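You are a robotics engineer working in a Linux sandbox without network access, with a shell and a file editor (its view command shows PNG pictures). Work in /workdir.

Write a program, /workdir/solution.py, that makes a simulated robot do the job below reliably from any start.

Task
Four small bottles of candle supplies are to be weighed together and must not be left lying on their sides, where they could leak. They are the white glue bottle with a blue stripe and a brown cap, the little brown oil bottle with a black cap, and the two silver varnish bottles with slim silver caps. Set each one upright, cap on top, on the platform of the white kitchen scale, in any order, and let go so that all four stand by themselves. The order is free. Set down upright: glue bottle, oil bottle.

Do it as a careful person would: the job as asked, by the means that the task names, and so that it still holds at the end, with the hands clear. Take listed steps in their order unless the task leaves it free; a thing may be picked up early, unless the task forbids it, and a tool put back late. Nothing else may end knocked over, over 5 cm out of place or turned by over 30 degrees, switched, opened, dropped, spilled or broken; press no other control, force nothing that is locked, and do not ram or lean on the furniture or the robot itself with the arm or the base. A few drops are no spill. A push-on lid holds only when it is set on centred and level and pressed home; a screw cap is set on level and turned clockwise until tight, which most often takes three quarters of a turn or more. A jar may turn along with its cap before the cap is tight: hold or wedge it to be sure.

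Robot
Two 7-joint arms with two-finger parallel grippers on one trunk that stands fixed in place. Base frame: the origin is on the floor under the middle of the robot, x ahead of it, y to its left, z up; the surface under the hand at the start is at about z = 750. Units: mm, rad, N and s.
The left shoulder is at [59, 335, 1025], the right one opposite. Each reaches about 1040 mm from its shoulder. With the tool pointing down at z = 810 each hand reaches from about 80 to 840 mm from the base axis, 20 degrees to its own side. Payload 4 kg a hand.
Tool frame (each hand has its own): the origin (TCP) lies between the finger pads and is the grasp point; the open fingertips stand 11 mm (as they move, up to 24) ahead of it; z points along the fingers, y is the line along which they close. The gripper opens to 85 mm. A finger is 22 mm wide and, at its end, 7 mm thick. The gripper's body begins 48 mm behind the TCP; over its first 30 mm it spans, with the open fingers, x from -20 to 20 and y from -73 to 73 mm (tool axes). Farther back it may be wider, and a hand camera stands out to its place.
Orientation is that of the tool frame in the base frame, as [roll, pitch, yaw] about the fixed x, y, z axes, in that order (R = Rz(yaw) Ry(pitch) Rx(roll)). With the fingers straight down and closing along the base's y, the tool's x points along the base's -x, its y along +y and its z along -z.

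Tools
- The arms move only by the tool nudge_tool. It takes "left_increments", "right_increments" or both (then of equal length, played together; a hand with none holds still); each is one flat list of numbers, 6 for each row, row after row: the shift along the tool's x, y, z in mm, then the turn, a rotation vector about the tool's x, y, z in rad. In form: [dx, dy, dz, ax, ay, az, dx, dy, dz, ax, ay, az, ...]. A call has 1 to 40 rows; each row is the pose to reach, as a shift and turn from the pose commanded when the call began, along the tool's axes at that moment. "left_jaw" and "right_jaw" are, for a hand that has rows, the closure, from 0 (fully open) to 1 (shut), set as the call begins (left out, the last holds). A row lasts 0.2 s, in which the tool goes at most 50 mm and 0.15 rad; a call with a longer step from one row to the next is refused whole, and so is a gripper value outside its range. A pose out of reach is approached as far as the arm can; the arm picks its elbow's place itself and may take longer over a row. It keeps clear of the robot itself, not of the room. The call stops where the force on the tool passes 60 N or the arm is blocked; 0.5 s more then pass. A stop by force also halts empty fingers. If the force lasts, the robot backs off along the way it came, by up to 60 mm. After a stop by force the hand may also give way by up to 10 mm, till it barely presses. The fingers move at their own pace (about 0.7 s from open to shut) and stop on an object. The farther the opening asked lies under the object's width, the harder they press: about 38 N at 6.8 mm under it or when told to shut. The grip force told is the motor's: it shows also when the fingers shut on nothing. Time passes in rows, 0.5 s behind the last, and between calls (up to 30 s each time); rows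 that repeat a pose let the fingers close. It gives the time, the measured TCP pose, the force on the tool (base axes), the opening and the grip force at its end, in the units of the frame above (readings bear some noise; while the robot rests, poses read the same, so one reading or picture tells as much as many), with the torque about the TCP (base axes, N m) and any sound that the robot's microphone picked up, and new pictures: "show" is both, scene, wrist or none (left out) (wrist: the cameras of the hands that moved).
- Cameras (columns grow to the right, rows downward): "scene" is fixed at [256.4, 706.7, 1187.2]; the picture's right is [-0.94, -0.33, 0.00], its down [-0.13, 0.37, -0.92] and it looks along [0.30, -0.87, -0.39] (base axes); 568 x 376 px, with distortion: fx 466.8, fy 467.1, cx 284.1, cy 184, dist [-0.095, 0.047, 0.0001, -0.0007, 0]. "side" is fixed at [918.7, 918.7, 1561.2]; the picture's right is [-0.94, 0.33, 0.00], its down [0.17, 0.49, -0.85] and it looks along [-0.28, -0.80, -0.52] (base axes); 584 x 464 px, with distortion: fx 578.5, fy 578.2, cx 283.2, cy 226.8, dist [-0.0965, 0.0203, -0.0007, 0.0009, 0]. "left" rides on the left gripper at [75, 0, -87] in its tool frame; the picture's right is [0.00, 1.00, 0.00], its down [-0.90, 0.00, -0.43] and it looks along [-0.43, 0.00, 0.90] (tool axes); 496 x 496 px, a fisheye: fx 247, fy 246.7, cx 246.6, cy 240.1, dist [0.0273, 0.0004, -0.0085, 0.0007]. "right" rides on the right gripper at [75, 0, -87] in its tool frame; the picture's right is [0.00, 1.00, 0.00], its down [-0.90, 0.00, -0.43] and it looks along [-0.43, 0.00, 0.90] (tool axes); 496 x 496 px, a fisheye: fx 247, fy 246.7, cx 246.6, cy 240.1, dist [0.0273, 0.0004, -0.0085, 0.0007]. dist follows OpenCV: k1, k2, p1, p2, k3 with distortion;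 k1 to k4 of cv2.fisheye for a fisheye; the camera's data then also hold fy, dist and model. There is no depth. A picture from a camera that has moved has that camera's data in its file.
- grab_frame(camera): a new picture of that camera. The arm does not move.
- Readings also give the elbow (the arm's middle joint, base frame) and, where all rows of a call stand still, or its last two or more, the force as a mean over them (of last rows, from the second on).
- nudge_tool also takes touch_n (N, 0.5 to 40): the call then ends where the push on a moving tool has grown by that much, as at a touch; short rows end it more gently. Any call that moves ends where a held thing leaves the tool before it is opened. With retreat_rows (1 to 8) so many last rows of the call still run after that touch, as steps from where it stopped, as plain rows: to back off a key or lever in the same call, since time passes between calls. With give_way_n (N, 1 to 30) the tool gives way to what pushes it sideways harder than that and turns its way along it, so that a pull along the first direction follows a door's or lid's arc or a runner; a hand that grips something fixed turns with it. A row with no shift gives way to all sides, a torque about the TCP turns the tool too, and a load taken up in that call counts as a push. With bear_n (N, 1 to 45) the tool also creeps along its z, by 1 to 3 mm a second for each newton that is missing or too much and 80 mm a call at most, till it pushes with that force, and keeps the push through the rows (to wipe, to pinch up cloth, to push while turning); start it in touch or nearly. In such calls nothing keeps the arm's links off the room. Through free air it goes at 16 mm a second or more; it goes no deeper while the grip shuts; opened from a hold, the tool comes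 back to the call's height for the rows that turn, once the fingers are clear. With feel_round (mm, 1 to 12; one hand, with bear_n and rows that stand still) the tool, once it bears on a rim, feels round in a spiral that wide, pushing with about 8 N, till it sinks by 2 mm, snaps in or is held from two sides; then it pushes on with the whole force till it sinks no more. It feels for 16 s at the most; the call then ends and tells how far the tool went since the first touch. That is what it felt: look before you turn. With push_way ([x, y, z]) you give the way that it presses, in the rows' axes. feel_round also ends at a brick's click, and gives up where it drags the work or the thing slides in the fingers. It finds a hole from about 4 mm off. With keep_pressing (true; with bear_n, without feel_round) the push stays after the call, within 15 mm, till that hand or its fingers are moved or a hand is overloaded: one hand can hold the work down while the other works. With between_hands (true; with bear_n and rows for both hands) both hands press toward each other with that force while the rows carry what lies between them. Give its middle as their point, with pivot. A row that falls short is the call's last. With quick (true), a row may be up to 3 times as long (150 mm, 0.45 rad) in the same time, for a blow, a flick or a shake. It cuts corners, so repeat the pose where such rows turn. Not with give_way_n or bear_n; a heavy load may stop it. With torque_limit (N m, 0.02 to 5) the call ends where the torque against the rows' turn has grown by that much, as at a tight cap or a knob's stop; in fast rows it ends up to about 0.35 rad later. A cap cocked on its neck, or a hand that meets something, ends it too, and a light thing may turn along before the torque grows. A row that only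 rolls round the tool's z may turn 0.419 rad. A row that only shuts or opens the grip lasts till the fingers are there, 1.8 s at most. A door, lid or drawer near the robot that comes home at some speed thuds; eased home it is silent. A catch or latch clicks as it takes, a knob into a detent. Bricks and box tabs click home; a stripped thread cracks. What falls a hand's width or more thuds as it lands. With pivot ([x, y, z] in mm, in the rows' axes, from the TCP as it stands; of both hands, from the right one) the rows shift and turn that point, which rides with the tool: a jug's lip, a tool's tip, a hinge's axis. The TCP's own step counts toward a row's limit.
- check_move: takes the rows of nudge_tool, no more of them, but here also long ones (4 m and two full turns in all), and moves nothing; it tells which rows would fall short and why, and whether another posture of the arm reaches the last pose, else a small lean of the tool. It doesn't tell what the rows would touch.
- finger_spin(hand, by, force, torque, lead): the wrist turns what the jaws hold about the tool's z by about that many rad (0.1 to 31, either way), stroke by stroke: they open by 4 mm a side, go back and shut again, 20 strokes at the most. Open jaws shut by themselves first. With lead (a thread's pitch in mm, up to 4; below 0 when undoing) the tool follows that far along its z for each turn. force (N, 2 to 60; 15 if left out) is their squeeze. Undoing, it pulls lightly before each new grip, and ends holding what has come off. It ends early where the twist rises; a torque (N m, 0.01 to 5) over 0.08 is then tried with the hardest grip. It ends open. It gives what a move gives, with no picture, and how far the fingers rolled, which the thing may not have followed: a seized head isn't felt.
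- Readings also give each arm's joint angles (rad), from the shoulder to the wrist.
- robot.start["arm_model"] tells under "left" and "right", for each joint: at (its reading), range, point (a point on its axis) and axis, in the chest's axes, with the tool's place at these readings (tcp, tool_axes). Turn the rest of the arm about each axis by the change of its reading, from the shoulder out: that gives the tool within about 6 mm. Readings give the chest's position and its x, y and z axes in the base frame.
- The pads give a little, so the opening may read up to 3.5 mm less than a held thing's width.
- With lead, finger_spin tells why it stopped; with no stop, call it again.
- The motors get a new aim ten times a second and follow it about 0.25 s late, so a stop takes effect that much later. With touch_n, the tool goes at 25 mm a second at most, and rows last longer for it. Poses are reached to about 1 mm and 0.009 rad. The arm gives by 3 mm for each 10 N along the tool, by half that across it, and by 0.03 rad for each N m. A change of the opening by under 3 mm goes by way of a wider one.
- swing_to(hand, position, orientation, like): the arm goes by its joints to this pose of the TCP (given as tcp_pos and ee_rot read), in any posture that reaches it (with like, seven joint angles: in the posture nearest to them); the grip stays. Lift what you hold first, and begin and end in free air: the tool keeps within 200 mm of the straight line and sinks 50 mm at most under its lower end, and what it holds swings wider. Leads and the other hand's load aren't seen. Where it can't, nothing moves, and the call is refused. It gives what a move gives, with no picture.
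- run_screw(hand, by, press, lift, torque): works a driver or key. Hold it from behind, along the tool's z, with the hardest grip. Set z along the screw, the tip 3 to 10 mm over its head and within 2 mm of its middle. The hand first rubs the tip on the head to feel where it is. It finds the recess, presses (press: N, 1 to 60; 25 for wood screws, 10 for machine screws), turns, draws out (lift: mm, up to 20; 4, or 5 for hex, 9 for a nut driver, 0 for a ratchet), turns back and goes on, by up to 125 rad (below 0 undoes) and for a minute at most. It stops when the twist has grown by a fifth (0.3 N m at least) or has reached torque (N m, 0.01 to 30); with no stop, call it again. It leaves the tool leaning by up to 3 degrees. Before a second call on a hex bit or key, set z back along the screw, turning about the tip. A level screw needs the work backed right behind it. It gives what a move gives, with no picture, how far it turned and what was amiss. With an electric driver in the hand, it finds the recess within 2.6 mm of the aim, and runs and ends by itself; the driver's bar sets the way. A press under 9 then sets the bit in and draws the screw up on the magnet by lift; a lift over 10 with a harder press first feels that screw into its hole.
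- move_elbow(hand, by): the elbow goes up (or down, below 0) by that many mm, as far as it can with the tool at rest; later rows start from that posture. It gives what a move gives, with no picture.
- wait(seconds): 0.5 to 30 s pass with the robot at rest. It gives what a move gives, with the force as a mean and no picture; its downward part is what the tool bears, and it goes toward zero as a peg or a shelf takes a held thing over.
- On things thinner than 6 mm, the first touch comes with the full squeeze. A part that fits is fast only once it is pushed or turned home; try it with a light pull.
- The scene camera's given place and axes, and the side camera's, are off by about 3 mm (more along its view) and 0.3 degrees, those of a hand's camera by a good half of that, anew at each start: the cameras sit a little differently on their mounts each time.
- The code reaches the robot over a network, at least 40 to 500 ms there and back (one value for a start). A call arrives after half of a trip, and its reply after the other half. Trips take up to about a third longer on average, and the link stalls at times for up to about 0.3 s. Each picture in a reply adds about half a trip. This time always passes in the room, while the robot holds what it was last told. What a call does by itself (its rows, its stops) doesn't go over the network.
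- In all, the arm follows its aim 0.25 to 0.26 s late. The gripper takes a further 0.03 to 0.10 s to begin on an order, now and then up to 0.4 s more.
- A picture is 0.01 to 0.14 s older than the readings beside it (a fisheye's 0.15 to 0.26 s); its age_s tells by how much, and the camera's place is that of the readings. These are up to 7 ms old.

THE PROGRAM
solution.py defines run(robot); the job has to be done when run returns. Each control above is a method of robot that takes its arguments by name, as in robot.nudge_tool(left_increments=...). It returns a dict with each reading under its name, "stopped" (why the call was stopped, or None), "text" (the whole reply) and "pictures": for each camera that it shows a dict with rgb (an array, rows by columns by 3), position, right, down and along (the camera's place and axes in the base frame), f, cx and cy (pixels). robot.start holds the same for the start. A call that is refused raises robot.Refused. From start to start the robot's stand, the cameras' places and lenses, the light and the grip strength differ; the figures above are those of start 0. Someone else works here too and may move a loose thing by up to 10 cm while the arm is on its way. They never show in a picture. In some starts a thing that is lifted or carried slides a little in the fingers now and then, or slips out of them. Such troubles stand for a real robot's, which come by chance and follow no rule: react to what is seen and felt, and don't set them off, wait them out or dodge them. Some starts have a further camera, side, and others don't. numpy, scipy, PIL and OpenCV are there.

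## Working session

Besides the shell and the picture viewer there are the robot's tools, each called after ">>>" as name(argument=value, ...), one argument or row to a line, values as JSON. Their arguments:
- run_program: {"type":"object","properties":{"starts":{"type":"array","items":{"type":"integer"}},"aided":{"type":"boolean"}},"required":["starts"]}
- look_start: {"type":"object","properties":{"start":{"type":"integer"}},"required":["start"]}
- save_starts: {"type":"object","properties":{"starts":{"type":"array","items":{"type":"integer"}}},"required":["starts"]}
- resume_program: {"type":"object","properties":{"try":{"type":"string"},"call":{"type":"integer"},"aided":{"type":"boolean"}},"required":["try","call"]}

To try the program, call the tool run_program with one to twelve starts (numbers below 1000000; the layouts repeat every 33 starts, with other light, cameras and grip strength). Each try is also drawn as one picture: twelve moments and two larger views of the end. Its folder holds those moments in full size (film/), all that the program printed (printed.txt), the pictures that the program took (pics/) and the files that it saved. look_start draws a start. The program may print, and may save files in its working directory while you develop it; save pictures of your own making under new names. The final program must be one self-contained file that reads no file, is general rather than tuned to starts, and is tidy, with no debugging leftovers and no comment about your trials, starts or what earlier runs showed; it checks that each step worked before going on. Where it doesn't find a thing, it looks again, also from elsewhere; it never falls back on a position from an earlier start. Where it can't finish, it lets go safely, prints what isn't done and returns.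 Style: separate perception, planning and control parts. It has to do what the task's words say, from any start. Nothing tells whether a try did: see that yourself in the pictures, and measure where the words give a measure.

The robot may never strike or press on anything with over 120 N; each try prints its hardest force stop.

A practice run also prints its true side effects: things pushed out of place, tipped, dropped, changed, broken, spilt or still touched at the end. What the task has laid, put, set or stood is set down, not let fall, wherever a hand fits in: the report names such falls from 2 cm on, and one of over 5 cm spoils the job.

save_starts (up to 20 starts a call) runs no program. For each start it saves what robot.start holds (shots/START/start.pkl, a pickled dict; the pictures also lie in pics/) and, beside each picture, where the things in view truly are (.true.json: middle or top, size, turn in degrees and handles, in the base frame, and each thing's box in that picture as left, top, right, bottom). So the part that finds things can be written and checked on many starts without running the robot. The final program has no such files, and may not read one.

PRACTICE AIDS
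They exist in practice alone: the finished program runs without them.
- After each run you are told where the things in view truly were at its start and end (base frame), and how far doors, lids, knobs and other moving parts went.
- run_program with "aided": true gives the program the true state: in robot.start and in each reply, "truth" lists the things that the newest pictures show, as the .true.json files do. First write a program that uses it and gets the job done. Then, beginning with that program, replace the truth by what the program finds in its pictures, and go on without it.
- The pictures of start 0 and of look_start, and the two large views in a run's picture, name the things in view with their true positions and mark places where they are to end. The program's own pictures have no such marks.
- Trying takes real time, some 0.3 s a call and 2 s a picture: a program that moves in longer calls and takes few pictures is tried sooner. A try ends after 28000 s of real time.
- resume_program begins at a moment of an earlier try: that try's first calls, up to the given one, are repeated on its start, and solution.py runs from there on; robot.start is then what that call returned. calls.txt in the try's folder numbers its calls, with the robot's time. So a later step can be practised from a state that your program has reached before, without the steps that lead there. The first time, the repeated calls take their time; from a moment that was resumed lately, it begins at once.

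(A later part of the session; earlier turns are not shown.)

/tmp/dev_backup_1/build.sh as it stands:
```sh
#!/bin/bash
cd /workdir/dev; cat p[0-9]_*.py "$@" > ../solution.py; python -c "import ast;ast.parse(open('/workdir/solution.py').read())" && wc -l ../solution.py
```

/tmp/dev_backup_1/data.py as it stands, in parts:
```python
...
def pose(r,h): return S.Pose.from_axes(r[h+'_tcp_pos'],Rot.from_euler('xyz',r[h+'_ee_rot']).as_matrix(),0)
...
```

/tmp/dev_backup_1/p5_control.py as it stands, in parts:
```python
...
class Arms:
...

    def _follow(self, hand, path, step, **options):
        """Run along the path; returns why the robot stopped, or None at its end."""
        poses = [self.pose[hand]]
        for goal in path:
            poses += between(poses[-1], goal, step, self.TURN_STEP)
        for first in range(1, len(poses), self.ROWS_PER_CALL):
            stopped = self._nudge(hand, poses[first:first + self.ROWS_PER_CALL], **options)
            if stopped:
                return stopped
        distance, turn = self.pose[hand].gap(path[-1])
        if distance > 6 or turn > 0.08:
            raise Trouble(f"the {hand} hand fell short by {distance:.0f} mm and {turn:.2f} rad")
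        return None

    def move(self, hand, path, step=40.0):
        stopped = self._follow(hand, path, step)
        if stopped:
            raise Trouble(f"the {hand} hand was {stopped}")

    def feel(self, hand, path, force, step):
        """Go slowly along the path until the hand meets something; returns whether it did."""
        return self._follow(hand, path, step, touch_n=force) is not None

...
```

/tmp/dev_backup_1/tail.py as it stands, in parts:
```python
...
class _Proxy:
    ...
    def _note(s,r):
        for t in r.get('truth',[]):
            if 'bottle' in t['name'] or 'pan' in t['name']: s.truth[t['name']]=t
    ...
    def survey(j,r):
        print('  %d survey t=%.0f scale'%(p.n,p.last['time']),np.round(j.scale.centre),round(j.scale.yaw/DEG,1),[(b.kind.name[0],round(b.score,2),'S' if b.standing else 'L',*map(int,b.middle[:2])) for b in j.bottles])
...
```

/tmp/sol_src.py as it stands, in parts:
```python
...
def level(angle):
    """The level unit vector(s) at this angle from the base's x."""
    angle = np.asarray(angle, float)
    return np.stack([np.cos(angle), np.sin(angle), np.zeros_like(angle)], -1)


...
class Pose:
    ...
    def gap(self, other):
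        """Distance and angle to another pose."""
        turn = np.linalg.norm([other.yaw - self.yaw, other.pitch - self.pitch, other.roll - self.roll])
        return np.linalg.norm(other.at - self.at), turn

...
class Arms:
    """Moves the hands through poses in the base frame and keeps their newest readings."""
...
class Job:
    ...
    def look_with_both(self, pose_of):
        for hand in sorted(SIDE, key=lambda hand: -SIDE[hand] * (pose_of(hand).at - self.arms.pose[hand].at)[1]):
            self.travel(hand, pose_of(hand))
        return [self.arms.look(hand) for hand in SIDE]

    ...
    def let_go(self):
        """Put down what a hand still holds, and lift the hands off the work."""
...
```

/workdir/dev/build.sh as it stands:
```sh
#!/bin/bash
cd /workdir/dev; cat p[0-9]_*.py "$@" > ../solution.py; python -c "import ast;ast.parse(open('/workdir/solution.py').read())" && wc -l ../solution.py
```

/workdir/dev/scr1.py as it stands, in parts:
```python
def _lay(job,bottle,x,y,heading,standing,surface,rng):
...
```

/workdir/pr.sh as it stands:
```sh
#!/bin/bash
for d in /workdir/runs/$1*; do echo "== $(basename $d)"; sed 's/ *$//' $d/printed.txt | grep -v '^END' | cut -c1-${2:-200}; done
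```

View /workdir/runs/013_start30/film.png

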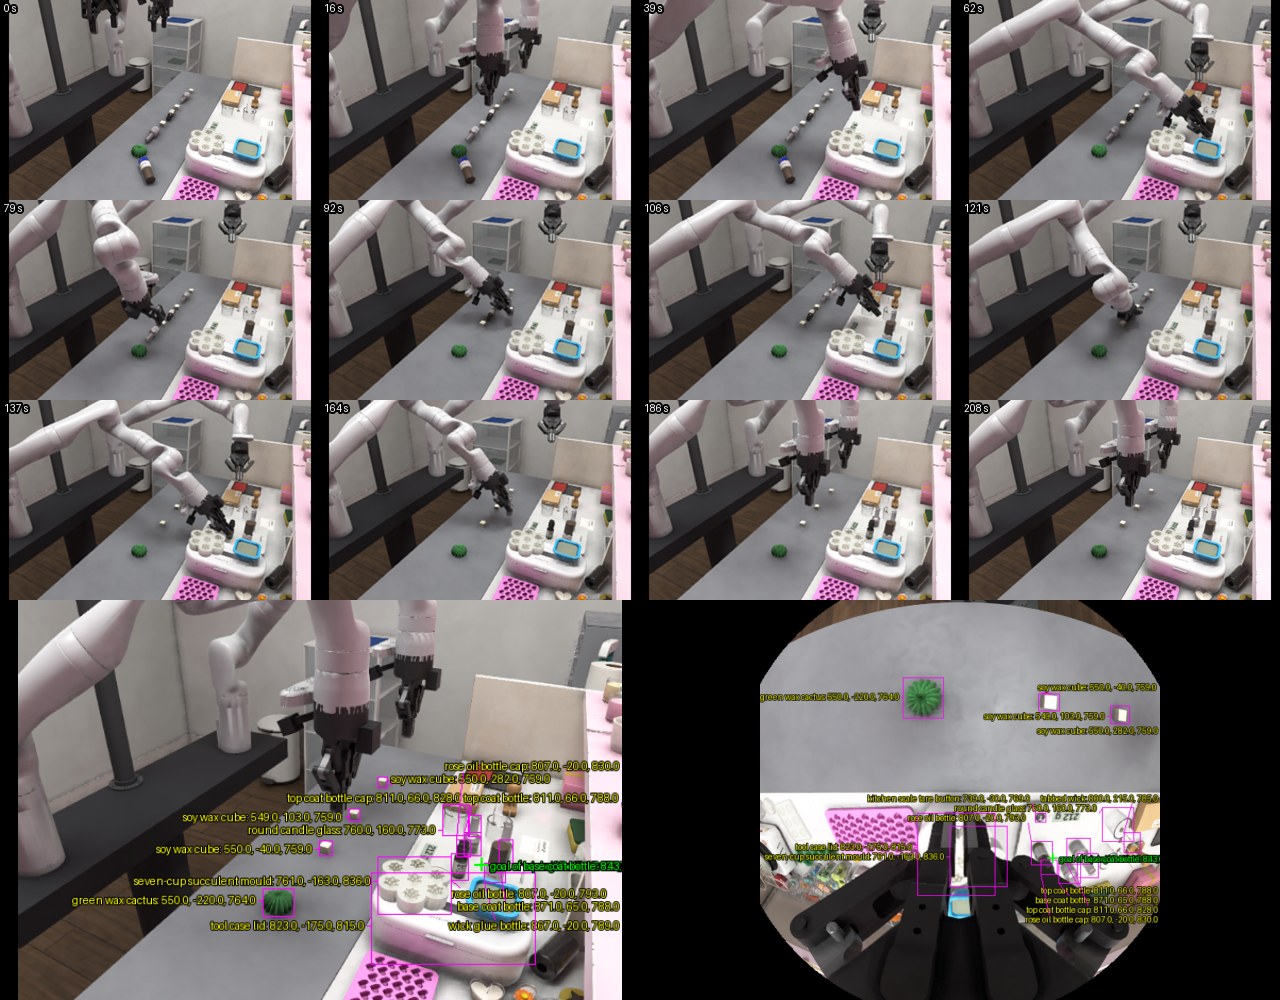

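```bash
cd /workdir/dev && cat > gaps.py <<'EOF'

_f=Arms._follow
def _follow(self,hand,path,step,**o):
    a=self.pose[hand]
    try: r=_f(self,hand,path,step,**o)
    finally:
        d,t=self.pose[hand].gap(path[-1])
        if d>2 and not o.get('touch_n')==3.0:
            e=self.pose[hand].at-path[-1].at
            old=self.pose[hand]
            self._note(self.robot.wait(seconds=0.5),{s:p.yaw for s,p in self.pose.items()})
            print('   GAP',self.robot.n,hand,_tb.extract_stack()[-3].name,'len %.0f turn %.2f'%a.gap(path[-1]),'err',np.round(e,1),'%.3f'%t,'after wait',np.round(self.pose[hand].at-path[-1].at,1))
    return r
if not hasattr(Arms,'_w'): Arms._follow=_follow; Arms._w=1
EOF
./build.sh tail.py gaps.py
```

```text
1300 ../solution.py
```

>>> run_program(
  starts=[30,44],
  aided=true,
)

```text
start 30: the program ran to its end; ended at 227 s after 109 calls; force stops 0; side effects: none; picture: runs/014_start30/film.png
truly, at the start (base frame, mm): wick glue bottle middle [604.0, -273.0, 766.0], turned -135.0 degrees; kitchen scale pan top [843.0, 25.0, 768.0], turned -90.0 degrees; rose oil bottle middle [550.0, 41.0, 762.0], turned 11.0 degrees; top coat bottle middle [550.0, 211.0, 765.0], turned -90.0 degrees; base coat bottle middle [548.0, -108.0, 765.0], turned -14.0 degrees; top coat bottle cap middle [550.0, 171.0, 766.0], turned -90.0 degrees; soy wax cube middle [549.0, 103.0, 759.0], turned -86.0 degrees; soy wax cube middle [550.0, 282.0, 759.0], turned -90.0 degrees; rose oil bottle cap middle [555.0, 5.0, 761.0], turned 11.0 degrees; soy wax cube middle [550.0, -40.0, 759.0], turned -90.0 degrees; base coat bottle cap middle [548.0, -148.0, 766.0], turned -14.0 degrees; green wax cactus middle [550.0, -220.0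, 764.0], turned -90.0 degrees
truly, at the end (base frame, mm): wick glue bottle middle [868.0, -20.0, 789.0], turned -34.0 degrees; kitchen scale pan top [843.0, 25.0, 768.0], turned -90.0 degrees; rose oil bottle middle [807.0, -20.0, 793.0], turned 35.0 degrees; top coat bottle middle [811.0, 65.0, 788.0], turned 19.0 degrees; base coat bottle middle [870.0, 65.0, 788.0], turned 23.0 degrees; seven-cup succulent mould middle [761.0, -163.0, 836.0], turned -80.0 degrees; green wax cactus middle [550.0, -220.0, 764.0], turned -90.0 degrees; soy wax cube middle [549.0, 103.0, 759.0], turned -86.0 degrees; round candle glass middle [760.0, 160.0, 773.0], turned -90.0 degrees; tool case lid middle [823.0, -175.0, 815.0], turned to -0.0 degrees (shut 0.0, open 100.0); top coat bottle cap middle [811.0, 65.0, 828.0], turned 19.0 degrees; soy wax cube middle [550.0, 282.0, 759.0], turned -90.0 degrees; tabbed wick middle [800.0, 215.0, 785.0], turned -90.0 degrees; soy wax cube middle [550.0, -40.0, 759.0], turned -90.0 degrees; kitchen scale tare button middle [739.0, -30.0, 769.0], slid to -0.0 (shut 0.0, open 2.0); rose oil bottle cap middle [807.0, -20.0, 830.0], turned 35.0 degrees
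truly, parts that move: kitchen scale tare button slides from 0 (shut) to 2 (open) mm: -0 at the start, -0 to -0 on the way, -0 at the end; tool case lid turns from 0 (shut) to 100 (open) degrees: -0 at the start, -0 to -0 on the way, -0 at the end

start 44: the program ran to its end; ended at 192 s after 92 calls; force stops 0; side effects: none; picture: runs/014_start44/film.png
truly, at the start (base frame, mm): wick glue bottle middle [604.0, -273.0, 766.0], turned -135.0 degrees; kitchen scale pan top [843.0, 25.0, 768.0], turned -90.0 degrees; rose oil bottle middle [550.0, 41.0, 762.0], turned 11.0 degrees; top coat bottle middle [550.0, 211.0, 765.0], turned -90.0 degrees; base coat bottle middle [548.0, -108.0, 765.0], turned -14.0 degrees; top coat bottle cap middle [550.0, 171.0, 766.0], turned -90.0 degrees; soy wax cube middle [549.0, 103.0, 759.0], turned -86.0 degrees; soy wax cube middle [550.0, 282.0, 759.0], turned -90.0 degrees; rose oil bottle cap middle [555.0, 5.0, 761.0], turned 11.0 degrees; base coat bottle cap middle [548.0, -148.0, 766.0], turned -14.0 degrees; soy wax cube middle [550.0, -40.0, 759.0], turned -90.0 degrees; green wax cactus middle [550.0, -220.0, 764.0], turned -90.0 degrees
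truly, at the end (base frame, mm): wick glue bottle middle [862.0, -19.0, 789.0], turned -33.0 degrees; kitchen scale pan top [843.0, 25.0, 768.0], turned -90.0 degrees; rose oil bottle middle [804.0, -18.0, 793.0], turned 36.0 degrees; top coat bottle middle [803.0, 65.0, 788.0], turned 19.0 degrees; base coat bottle middle [864.0, 65.0, 788.0], turned 24.0 degrees; seven-cup succulent mould middle [761.0, -163.0, 836.0], turned -80.0 degrees; green wax cactus middle [550.0, -220.0, 764.0], turned -90.0 degrees; soy wax cube middle [549.0, 103.0, 759.0], turned -86.0 degrees; round candle glass middle [760.0, 160.0, 773.0], turned -90.0 degrees; tool case lid middle [823.0, -175.0, 815.0], turned to -0.0 degrees (shut 0.0, open 100.0); top coat bottle cap middle [803.0, 65.0, 828.0], turned 19.0 degrees; soy wax cube middle [550.0, 282.0, 759.0], turned -90.0 degrees; tabbed wick middle [800.0, 215.0, 785.0], turned -90.0 degrees; soy wax cube middle [550.0, -40.0, 759.0], turned -90.0 degrees; kitchen scale tare button middle [739.0, -30.0, 769.0], slid to -0.0 (shut 0.0, open 2.0); rose oil bottle cap middle [804.0, -18.0, 830.0], turned 36.0 degrees
truly, parts that move: kitchen scale tare button slides from 0 (shut) to 2 (open) mm: -0 at the start, -0 to -0 on the way, -0 at the end; tool case lid turns from 0 (shut) to 100 (open) degrees: -0 at the start, -0 to -0 on the way, -0 at the end
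```

```bash
cd /workdir && ./pr.sh 014 190 | grep  'GAP\|==\|Look\|All\|Not\|Trace\|Error'
```

```text
== 014_start30
   GAP 2 left travel len 239 turn 0.00 err [-2.  -3.4 -2.7] 0.006 after wait [-2.7 -3.  -2.6]
   GAP 4 right travel len 282 turn 0.00 err [ 0.2 -4.1  1.5] 0.003 after wait [ 0.  -3.9  1.5]
   GAP 8 left travel len 129 turn 0.35 err [2.4 3.7 2.2] 0.007 after wait [2.3 3.5 2.4]
   GAP 10 right travel len 142 turn 0.36 err [ 2.2  6.1 -0.6] 0.006 after wait [ 2.1  6.1 -0.9]
Looking again, since the right hand fell short by 7 mm and 0.01 rad.
   GAP 12 right travel len 145 turn 0.36 err [-2.7  1.  -0.3] 0.006 after wait [-2.6  1.1 -0.5]
   GAP 14 left travel len 128 turn 0.35 err [ 2.1 -0.8  0.1] 0.011 after wait [ 2.1 -0.7  0.1]
   GAP 19 right travel len 142 turn 0.36 err [ 0.9 -4.4  1.4] 0.005 after wait [ 0.8 -4.4  1.6]
   GAP 25 right travel len 250 turn 1.17 err [-2.6  1.3 -1.1] 0.010 after wait [-2.5  1.4 -1.1]
   GAP 32 left travel len 175 turn 0.00 err [ 0.  -2.3  1.9] 0.007 after wait [-0.2 -2.4  2. ]
   GAP 39 right release len 80 turn 0.00 err [-1.1  1.7  1.4] 0.000 after wait [-1.5  1.9  1.4]
   GAP 42 left travel len 175 turn 0.01 err [ 2.3 -0.9  0.3] 0.003 after wait [ 2.3 -1.  -0.1]
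   GAP 45 right travel len 275 turn 2.19 err [ 1.8 -2.9 -2.9] 0.007 after wait [ 1.8 -2.7 -2.9]
   GAP 52 left travel len 174 turn 0.00 err [-2.1  2.  -0.9] 0.004 after wait [-2.1  2.2 -0.4]
   GAP 55 right carry len 234 turn 0.01 err [ 2.4  1.5 -1.9] 0.005 after wait [ 2.5  2.2 -0.5]
   GAP 70 left travel len 174 turn 0.01 err [-1.9  0.7  1.9] 0.004 after wait [-1.9  1.   2.2]
   GAP 77 right release len 80 turn 0.00 err [-0.5  2.6  1.7] 0.002 after wait [-1.3  2.1  1.2]
   GAP 82 right travel len 269 turn 2.17 err [ 0.5 -2.5 -0.4] 0.008 after wait [ 0.5 -2.7 -0.9]
   GAP 97 right travel len 258 turn 0.85 err [-0.5 -1.1  1.6] 0.004 after wait [-0.5 -0.7  1.2]
   GAP 102 left travel len 125 turn 0.35 err [-1.4  1.6 -0.5] 0.005 after wait [-1.4  1.6 -0.2]
   GAP 107 right travel len 142 turn 0.36 err [-0.5  1.2 -4.1] 0.003 after wait [-0.6  1.1 -5. ]
   GAP 109 left travel len 125 turn 0.35 err [-0.5 -1.9  0.7] 0.004 after wait [-0.4 -1.8  0.4]
All four bottles stand on the scale.
== 014_start44
   GAP 3 right travel len 285 turn 0.00 err [ 0.4  1.3 -1.8] 0.004 after wait [-0.1  0.5 -1.2]
   GAP 11 left travel len 195 turn 2.22 err [-0.5  1.1  2. ] 0.010 after wait [-0.6  0.9  1.7]
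   GAP 22 right carry len 229 turn 0.01 err [ 2.1 -0.3  0.1] 0.004 after wait [1.7 0.3 1.3]
   GAP 37 left travel len 176 turn 0.00 err [-1.7  0.6 -1.1] 0.006 after wait [-2.   0.7 -0.3]
   GAP 40 right carry len 231 turn 0.02 err [ 1.2  1.8 -0.2] 0.008 after wait [0.7 2.1 0. ]
   GAP 53 right pick len 23 turn 0.00 err [-0.8  2.1  1.6] 0.006 after wait [-0.5  1.8  1.2]
   GAP 56 left travel len 174 turn 0.01 err [-1.4  1.3  1.3] 0.004 after wait [-1.4  1.4  1.8]
   GAP 73 left travel len 177 turn 0.00 err [ 1.8  0.  -1.1] 0.007 after wait [ 1.7  0.  -0.8]
   GAP 87 right travel len 137 turn 0.36 err [-1.2 -0.1 -2.4] 0.008 after wait [-1.2 -0.1 -2.5]
   GAP 91 right travel len 138 turn 0.35 err [ 1.1 -0.3  2.2] 0.006 after wait [ 1.3 -0.2  2.1]
All four bottles stand on the scale.
```

```bash
cd /workdir/dev && python - <<'EOF'
def sub(f,a,b):
    s=open(f).read(); assert s.count(a)==1,(f,a,s.count(a))
    open(f,'w').write(s.replace(a,b))
f='p5_control.py'
sub(f,'def _follow(self, hand, path, step, **options):','def _follow(self, hand, path, step, tolerance, **options):')
sub(f,'if distance > 6 or turn > 0.08:','if distance > tolerance or turn > 0.08:')
sub(f,'stopped = self._follow(hand, path, step)\n','stopped = self._follow(hand, path, step, tolerance=12.0)\n')
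sub(f,'self._follow(hand, path, step, touch_n=force)','self._follow(hand, path, step, tolerance=6.0, touch_n=force)')
sub(f,'''    def move(self, hand, path, step=40.0):
''','''    def move(self, hand, path, step=40.0):
        """Go along the path through free air."""
''')
EOF
cat > scr2.py <<'EOF'

# stale belief: after the first survey the robot itself lays the first bottle elsewhere, but the job keeps the old picture
def _stale(job,p):
    rng=np.random.default_rng(int(p.start['left_tcp_pos'][2]*10+p.start['right_tcp_pos'][0]*10))
    job.survey(); old=list(job.bottles); ground=job.ground
    for bottle in [job.bottles[i] for i in rng.permutation(4)[:2]]:
        for t in range(60):
            d=rng.uniform(15,100)*level(rng.uniform(-np.pi,np.pi)); x,y,_=bottle.middle+d
            heading=np.arctan2(bottle.axis[1],bottle.axis[0])+rng.uniform(-.6,.6)
            try:
                if _lay(job,bottle,x,y,heading,False,750.,rng): break
            except Trouble as e:
                print('  scramble trouble',e); job.let_go(); job.begun=[]; return
    job.begun=[]; print('  ---- moved at call',p.n)
    real=job.survey
    def once():
        job.look_with_both(table_look); job.bottles=old; job.ground=ground; job.survey=real
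    job.survey=once
_before=_stale
EOF
./build.sh tail.py scr1.py scr2.py
```

```text
1338 ../solution.py
```

>>> run_program(
  starts=[45,46,47,48],
  aided=true,
)

```text
start 45: the program ran to its end; ended at 319 s after 123 calls; force stops 0; side effects: none; picture: runs/015_start45/film.png
truly, at the start (base frame, mm): wick glue bottle middle [554.0, -273.0, 766.0], turned -135.0 degrees; kitchen scale pan top [793.0, 25.0, 768.0], turned -90.0 degrees; rose oil bottle middle [500.0, 42.0, 762.0], turned 11.0 degrees; top coat bottle middle [500.0, 211.0, 765.0], turned -90.0 degrees; base coat bottle middle [498.0, -108.0, 765.0], turned -14.0 degrees; top coat bottle cap middle [500.0, 171.0, 766.0], turned -90.0 degrees; soy wax cube middle [500.0, 282.0, 759.0], turned -90.0 degrees; soy wax cube middle [499.0, 103.0, 759.0], turned -86.0 degrees; base coat bottle cap middle [498.0, -148.0, 766.0], turned -14.0 degrees; green wax cactus middle [500.0, -220.0, 764.0], turned -90.0 degrees; soy wax cube middle [500.0, -40.0, 759.0], turned -90.0 degrees; rose oil bottle cap middle [505.0, 5.0, 761.0], turned 11.0 degrees; seven-cup succulent mould middle [711.0, -163.0, 836.0], turned -80.0 degrees; wick glue bottle cap middle [584.0, -303.0, 766.0], turned -135.0 degrees; round candle glass middle [710.0, 160.0, 773.0], turned -90.0 degrees
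truly, at the end (base frame, mm): wick glue bottle middle [820.0, -15.0, 789.0], turned -33.0 degrees; kitchen scale pan top [793.0, 25.0, 768.0], turned -90.0 degrees; rose oil bottle middle [761.0, -15.0, 793.0], turned 37.0 degrees; top coat bottle middle [763.0, 69.0, 788.0], turned 19.0 degrees; base coat bottle middle [820.0, 69.0, 788.0], turned 9.0 degrees; seven-cup succulent mould middle [711.0, -163.0, 836.0], turned -80.0 degrees; tool case lid middle [773.0, -175.0, 815.0], turned to -0.0 degrees (shut 0.0, open 100.0); round candle glass middle [710.0, 160.0, 773.0], turned -90.0 degrees; top coat bottle cap middle [763.0, 69.0, 828.0], turned 19.0 degrees; tabbed wick middle [750.0, 215.0, 785.0], turned -90.0 degrees; grey-green wax slab middle [828.0, -155.0, 837.0], turned -90.0 degrees; blue silicone tub middle [828.0, -155.0, 838.0], turned -90.0 degrees; white tool case middle [773.0, -175.0, 778.0], turned -90.0 degrees; tabbed wick middle [782.0, 227.0, 785.0], turned -90.0 degrees; rose oil bottle cap middle [761.0, -15.0, 830.0], turned 37.0 degrees; kitchen scale tare button middle [689.0, -30.0, 769.0], slid to -0.0 (shut 0.0, open 2.0)
truly, parts that move: tool case lid turns from 0 (shut) to 100 (open) degrees: -0 at the start, -0 to -0 on the way, -0 at the end; kitchen scale tare button slides from 0 (shut) to 2 (open) mm: -0 at the start, -0 to -0 on the way, -0 at the end

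start 46: the program ran to its end; ended at 452 s after 170 calls; force stops 0; side effects: succulent mould tipped; succulent mould was pushed out of place; picture: runs/015_start46/film.png
truly, at the start (base frame, mm): wick glue bottle middle [604.0, -323.0, 766.0], turned -135.0 degrees; kitchen scale pan top [843.0, -25.0, 768.0], turned -90.0 degrees; rose oil bottle middle [550.0, -9.0, 762.0], turned 11.0 degrees; top coat bottle middle [550.0, 161.0, 765.0], turned -90.0 degrees; base coat bottle middle [548.0, -158.0, 765.0], turned -14.0 degrees; top coat bottle cap middle [550.0, 121.0, 766.0], turned -90.0 degrees; soy wax cube middle [550.0, 232.0, 759.0], turned -90.0 degrees; base coat bottle cap middle [548.0, -198.0, 766.0], turned -14.0 degrees; soy wax cube middle [549.0, 53.0, 759.0], turned -86.0 degrees; green wax cactus middle [550.0, -270.0, 764.0], turned -90.0 degrees; soy wax cube middle [550.0, -90.0, 759.0], turned -90.0 degrees; rose oil bottle cap middle [555.0, -45.0, 761.0], turned 11.0 degrees; wick glue bottle cap middle [634.0, -353.0, 766.0], turned -135.0 degrees; seven-cup succulent mould middle [761.0, -213.0, 836.0], turned -80.0 degrees
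truly, at the end (base frame, mm): wick glue bottle middle [862.0, -66.0, 789.0], turned -36.0 degrees; kitchen scale pan top [843.0, -25.0, 768.0], turned -90.0 degrees; rose oil bottle middle [860.0, 16.0, 793.0], turned 36.0 degrees; top coat bottle middle [805.0, -66.0, 788.0], turned 11.0 degrees; base coat bottle middle [722.0, -133.0, 765.0], turned -20.0 degrees; seven-cup succulent mould middle [685.0, -214.0, 803.0], turned -118.0 degrees; base coat bottle cap middle [711.0, -171.0, 766.0], turned -20.0 degrees; soy wax cube middle [550.0, 232.0, 759.0], turned -90.0 degrees; soy wax cube middle [550.0, -90.0, 759.0], turned -90.0 degrees; kitchen scale tare button middle [739.0, -80.0, 769.0], slid to -0.0 (shut 0.0, open 2.0); green wax cactus middle [550.0, -270.0, 764.0], turned -90.0 degrees; round candle glass middle [760.0, 110.0, 773.0], turned -90.0 degrees; top coat bottle cap middle [805.0, -66.0, 828.0], turned 11.0 degrees; tabbed wick middle [800.0, 165.0, 785.0], turned -90.0 degrees; brown mailer box middle [752.0, 250.0, 763.0], turned -88.0 degrees; tool case lid middle [826.0, -236.0, 815.0], turned to -0.0 degrees (shut 0.0, open 100.0)
truly, parts that move: kitchen scale tare button slides from 0 (shut) to 2 (open) mm: -0 at the start, -0 to -0 on the way, -0 at the end; tool case lid turns from 0 (shut) to 100 (open) degrees: -0 at the start, -0 to -0 on the way, -0 at the end

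start 47: the program ran to its end; ended at 275 s after 120 calls; force stops 0; side effects: none; picture: runs/015_start47/film.png
truly, at the start (base frame, mm): wick glue bottle middle [604.0, -273.0, 766.0], turned -135.0 degrees; kitchen scale pan top [843.0, 25.0, 768.0], turned -90.0 degrees; rose oil bottle middle [550.0, 42.0, 762.0], turned 11.0 degrees; top coat bottle middle [550.0, 211.0, 765.0], turned -90.0 degrees; base coat bottle middle [548.0, -108.0, 765.0], turned -14.0 degrees; base coat bottle cap middle [548.0, -148.0, 766.0], turned -14.0 degrees; green wax cactus middle [550.0, -220.0, 764.0], turned -90.0 degrees; soy wax cube middle [550.0, -40.0, 759.0], turned -90.0 degrees; rose oil bottle cap middle [555.0, 5.0, 761.0], turned 11.0 degrees; top coat bottle cap middle [550.0, 171.0, 766.0], turned -90.0 degrees; wick glue bottle cap middle [634.0, -303.0, 766.0], turned -135.0 degrees; soy wax cube middle [549.0, 103.0, 759.0], turned -86.0 degrees; seven-cup succulent mould middle [761.0, -163.0, 836.0], turned -80.0 degrees; soy wax cube middle [550.0, 282.0, 759.0], turned -90.0 degrees
truly, at the end (base frame, mm): wick glue bottle middle [867.0, -17.0, 789.0], turned -35.0 degrees; kitchen scale pan top [843.0, 25.0, 768.0], turned -90.0 degrees; rose oil bottle middle [807.0, -18.0, 793.0], turned 35.0 degrees; top coat bottle middle [810.0, 68.0, 788.0], turned 18.0 degrees; base coat bottle middle [870.0, 65.0, 788.0], turned 9.0 degrees; seven-cup succulent mould middle [761.0, -163.0, 836.0], turned -80.0 degrees; green wax cactus middle [550.0, -220.0, 764.0], turned -90.0 degrees; soy wax cube middle [549.0, 103.0, 759.0], turned -86.0 degrees; round candle glass middle [760.0, 160.0, 773.0], turned -90.0 degrees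; tool case lid middle [823.0, -175.0, 815.0], turned to -0.0 degrees (shut 0.0, open 100.0); top coat bottle cap middle [810.0, 68.0, 828.0], turned 18.0 degrees; soy wax cube middle [550.0, 282.0, 759.0], turned -90.0 degrees; tabbed wick middle [800.0, 215.0, 785.0], turned -90.0 degrees; soy wax cube middle [550.0, -40.0, 759.0], turned -90.0 degrees; kitchen scale tare button middle [739.0, -30.0, 769.0], slid to -0.0 (shut 0.0, open 2.0); brown mailer box middle [752.0, 300.0, 763.0], turned -88.0 degrees
truly, parts that move: kitchen scale tare button slides from 0 (shut) to 2 (open) mm: -0 at the start, -0 to -0 on the way, -0 at the end; tool case lid turns from 0 (shut) to 100 (open) degrees: -0 at the start, -0 to -0 on the way, -0 at the end

start 48: the program ran to its end; ended at 281 s after 123 calls; force stops 0; side effects: none; picture: runs/015_start48/film.png
truly, at the start (base frame, mm): wick glue bottle middle [554.0, -273.0, 766.0], turned -135.0 degrees; kitchen scale pan top [793.0, 25.0, 768.0], turned -90.0 degrees; rose oil bottle middle [500.0, 42.0, 762.0], turned 11.0 degrees; top coat bottle middle [500.0, 211.0, 765.0], turned -90.0 degrees; base coat bottle middle [498.0, -108.0, 765.0], turned -14.0 degrees; top coat bottle cap middle [500.0, 171.0, 766.0], turned -90.0 degrees; soy wax cube middle [500.0, 282.0, 759.0], turned -90.0 degrees; base coat bottle cap middle [498.0, -148.0, 766.0], turned -14.0 degrees; soy wax cube middle [499.0, 103.0, 759.0], turned -86.0 degrees; green wax cactus middle [500.0, -220.0, 764.0], turned -90.0 degrees; soy wax cube middle [500.0, -40.0, 759.0], turned -90.0 degrees
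truly, at the end (base frame, mm): wick glue bottle middle [818.0, -19.0, 789.0], turned -30.0 degrees; kitchen scale pan top [793.0, 25.0, 768.0], turned -90.0 degrees; rose oil bottle middle [757.0, -18.0, 793.0], turned 37.0 degrees; top coat bottle middle [759.0, 66.0, 788.0], turned 28.0 degrees; base coat bottle middle [820.0, 66.0, 788.0], turned 16.0 degrees; seven-cup succulent mould middle [711.0, -163.0, 836.0], turned -80.0 degrees; tool case lid middle [773.0, -175.0, 815.0], turned to -0.0 degrees (shut 0.0, open 100.0); top coat bottle cap middle [759.0, 66.0, 828.0], turned 28.0 degrees; round candle glass middle [710.0, 160.0, 773.0], turned -90.0 degrees; tabbed wick middle [750.0, 215.0, 785.0], turned -90.0 degrees; grey-green wax slab middle [828.0, -155.0, 837.0], turned -90.0 degrees; blue silicone tub middle [828.0, -155.0, 838.0], turned -90.0 degrees; rose oil bottle cap middle [757.0, -18.0, 830.0], turned 37.0 degrees; white tool case middle [773.0, -175.0, 778.0], turned -90.0 degrees; tabbed wick middle [782.0, 227.0, 785.0], turned -90.0 degrees; kitchen scale tare button middle [689.0, -30.0, 769.0], slid to -0.0 (shut 0.0, open 2.0)
truly, parts that move: tool case lid turns from 0 (shut) to 100 (open) degrees: -0 at the start, -0 to -0 on the way, -0 at the end; kitchen scale tare button slides from 0 (shut) to 2 (open) mm: -0 at the start, -0 to -0 on the way, -0 at the end
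```

```bash
cd /workdir && ./pr.sh 015 170 | grep -v 'close \|stood\|held w\|CHECK'
```

```text
== 015_start45
  8 survey t=12 scale [794.  25. 768.] -0.2 [('g', 0.86, 'L', 569, -285), ('o', 0.75, 'L', 500, 30), ('v', 0.54, 'L', 498, -124), ('v', 0.52, 'L', 501, 193)]
  SCRAMBLED glue bottle 501 -348 -70 False 750.0 right 0
  SCRAMBLED oil bottle 558 -7 -62 False 750.0 left 0
  ---- moved at call 31
  38 grasp glue right lean 35 yaw -45 open 59 put yaw -17 True
Looking again, since the glue bottle isn't where it was.
  49 survey t=123 scale [794.  25. 768.] -0.1 [('g', 0.82, 'L', 501, -344), ('o', 0.79, 'L', 559, -8), ('v', 0.54, 'L', 498, -124), ('v', 0.48, 'L', 499, 192)]
  51 grasp glue right lean 45 yaw -71 open 59 put yaw 13 True
  67 grasp varn right lean 45 yaw -87 open 57 put yaw 3 True
  83 grasp oil  right lean 45 yaw -63 open 49 put yaw 14 True
  99 grasp varn right lean 45 yaw -90 open 57 put yaw 20 True
  121 survey t=306 scale [794.  25. 768.] -0.1 [('o', 0.94, 'S', 760, -14), ('g', 0.86, 'S', 819, -14), ('v', 0.74, 'S', 762, 69), ('v', 0.69, 'S', 820, 69)]
All four bottles stand on the scale.
time 318.6 calls 123 pics 33
== 015_start46
  8 survey t=10 scale [841. -25. 768.] 0.1 [('g', 0.86, 'L', 618, -336), ('o', 0.84, 'L', 549, -21), ('v', 0.54, 'L', 547, 140), ('v', 0.49, 'L', 547, -177)]
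  SCRAMBLED varnish bottle 608 -183 -100 False 750.0 right 0
  SCRAMBLED oil bottle 511 -15 -55 False 750.0 left 0
  ---- moved at call 35
  42 grasp glue right lean 30 yaw -45 open 55 put yaw 8 True
  58 grasp varn right lean 45 yaw -90 open 57 put yaw 14 True
Looking again, since the varnish bottle isn't where it was.
  69 survey t=148 scale [841. -25. 768.] 0.1 [('g', 0.89, 'S', 859, -66), ('o', 0.74, 'L', 513, -20), ('v', 0.61, 'L', 677, -189), ('v', 0.53, 'L', 547, 141)]
  71 grasp varn right lean 15 yaw -91 open 32 put yaw -90 False
Looking again, since the fingers met something on their way to the varnish bottle.
  83 survey t=187 scale [841. -25. 768.] 0.2 [('g', 0.93, 'S', 860, -66), ('o', 0.73, 'L', 513, -20), ('v', 0.6, 'L', 677, -189), ('v', 0.54, 'L', 547, 141)]
  85 grasp oil  right lean 45 yaw -55 open 49 put yaw 14 True
   STOP 91 stopped in row 11 (right hand): the held thing left the tool; the commanded pose is now the measured one
Looking again, since the right hand was stopped in row 11 (right hand): the held thing left the tool; the commanded pose is now the measured one.
  100 survey t=231 scale [841. -25. 768.] 0.0 [('g', 0.91, 'S', 860, -66), ('o', 0.68, 'L', 559, -33), ('v', 0.62, 'L', 677, -189), ('v', 0.53, 'L', 547, 140)]
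  102 grasp oil  right lean 45 yaw -34 open 49 put yaw 14 True
  118 grasp varn right lean 45 yaw -90 open 57 put yaw 10 True
  134 grasp varn right lean -5 yaw -91 open 32 put yaw -90 False
Looking again, since the fingers met something on their way to the varnish bottle.
  146 survey t=333 scale [841. -25. 768.] -0.0 [('o', 0.94, 'S', 856, 15), ('g', 0.9, 'S', 859, -66), ('v', 0.73, 'S', 803, -66), ('v', 0.5, 'L', 678, -189)]
  148 grasp varn right lean -15 yaw -94 open 32 put yaw -90 False
Looking again, since the fingers met something on their way to the varnish bottle.
  168 survey t=425 scale [841. -25. 768.] 0.1 [('o', 0.93, 'S', 856, 15), ('g', 0.93, 'S', 859, -66), ('v', 0.7, 'S', 803, -66)]
Not done: no varnish bottle was seen standing on the scale.
time 452.4 calls 170 pics 49
== 015_start47
  8 survey t=10 scale [845.  25. 768.] -0.2 [('g', 0.86, 'L', 619, -285), ('o', 0.83, 'L', 551, 30), ('v', 0.54, 'L', 548, -125), ('v', 0.53, 'L', 550, 191)]
  SCRAMBLED glue bottle 590 -292 -69 False 750.0 right 0
  SCRAMBLED oil bottle 497 -49 -97 False 750.0 right 0
  ---- moved at call 29
  35 grasp glue right lean 45 yaw -45 open 59 put yaw 11 True
Looking again, since the glue bottle isn't where it was.
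  46 survey t=97 scale [844.  24. 768.] -0.4 [('g', 0.87, 'L', 590, -292), ('o', 0.82, 'L', 495, -49), ('v', 0.59, 'L', 550, 191), ('v', 0.55, 'L', 547, -125)]
  48 grasp glue right lean 45 yaw -69 open 59 put yaw 11 True
  64 grasp varn right lean 45 yaw -90 open 57 put yaw 1 True
  80 grasp oil  right lean 45 yaw -95 open 49 put yaw 13 True
  96 grasp varn right lean 55 yaw -90 open 57 put yaw 18 True
  118 survey t=261 scale [844.  24. 768.] -0.4 [('o', 0.92, 'S', 806, -17), ('g', 0.87, 'S', 867, -17), ('v', 0.77, 'S', 810, 68), ('v', 0.68, 'S', 870, 65)]
All four bottles stand on the scale.
time 274.6 calls 120 pics 33
== 015_start48
  8 survey t=12 scale [794.  24. 768.] -0.1 [('g', 0.87, 'L', 568, -290), ('o', 0.79, 'L', 500, 29), ('v', 0.61, 'L', 499, 192), ('v', 0.53, 'L', 498, -127)]
  SCRAMBLED glue bottle 552 -313 -38 False 750.0 right 0
  SCRAMBLED varnish bottle 584 219 -81 False 750.0 left 0
  ---- moved at call 31
  38 grasp glue right lean 45 yaw -45 open 59 put yaw 13 True
Looking again, since the glue bottle isn't where it was.
  49 survey t=112 scale [794.  25. 768.] -0.1 [('g', 0.86, 'L', 550, -317), ('o', 0.79, 'L', 501, 29), ('v', 0.61, 'L', 583, 221), ('v', 0.54, 'L', 497, -127)]
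  51 grasp glue right lean 40 yaw -38 open 55 put yaw 13 True
  67 grasp varn right lean 45 yaw -90 open 57 put yaw 3 True
  83 grasp oil  right lean 55 yaw -81 open 49 put yaw 14 True
  99 grasp varn right lean 45 yaw -82 open 57 put yaw 20 True
  121 survey t=269 scale [794.  24. 768.] 0.0 [('o', 0.93, 'S', 756, -17), ('g', 0.85, 'S', 818, -18), ('v', 0.78, 'S', 758, 66), ('v', 0.68, 'S', 821, 67)]
All four bottles stand on the scale.
time 281.4 calls 123 pics 33
```

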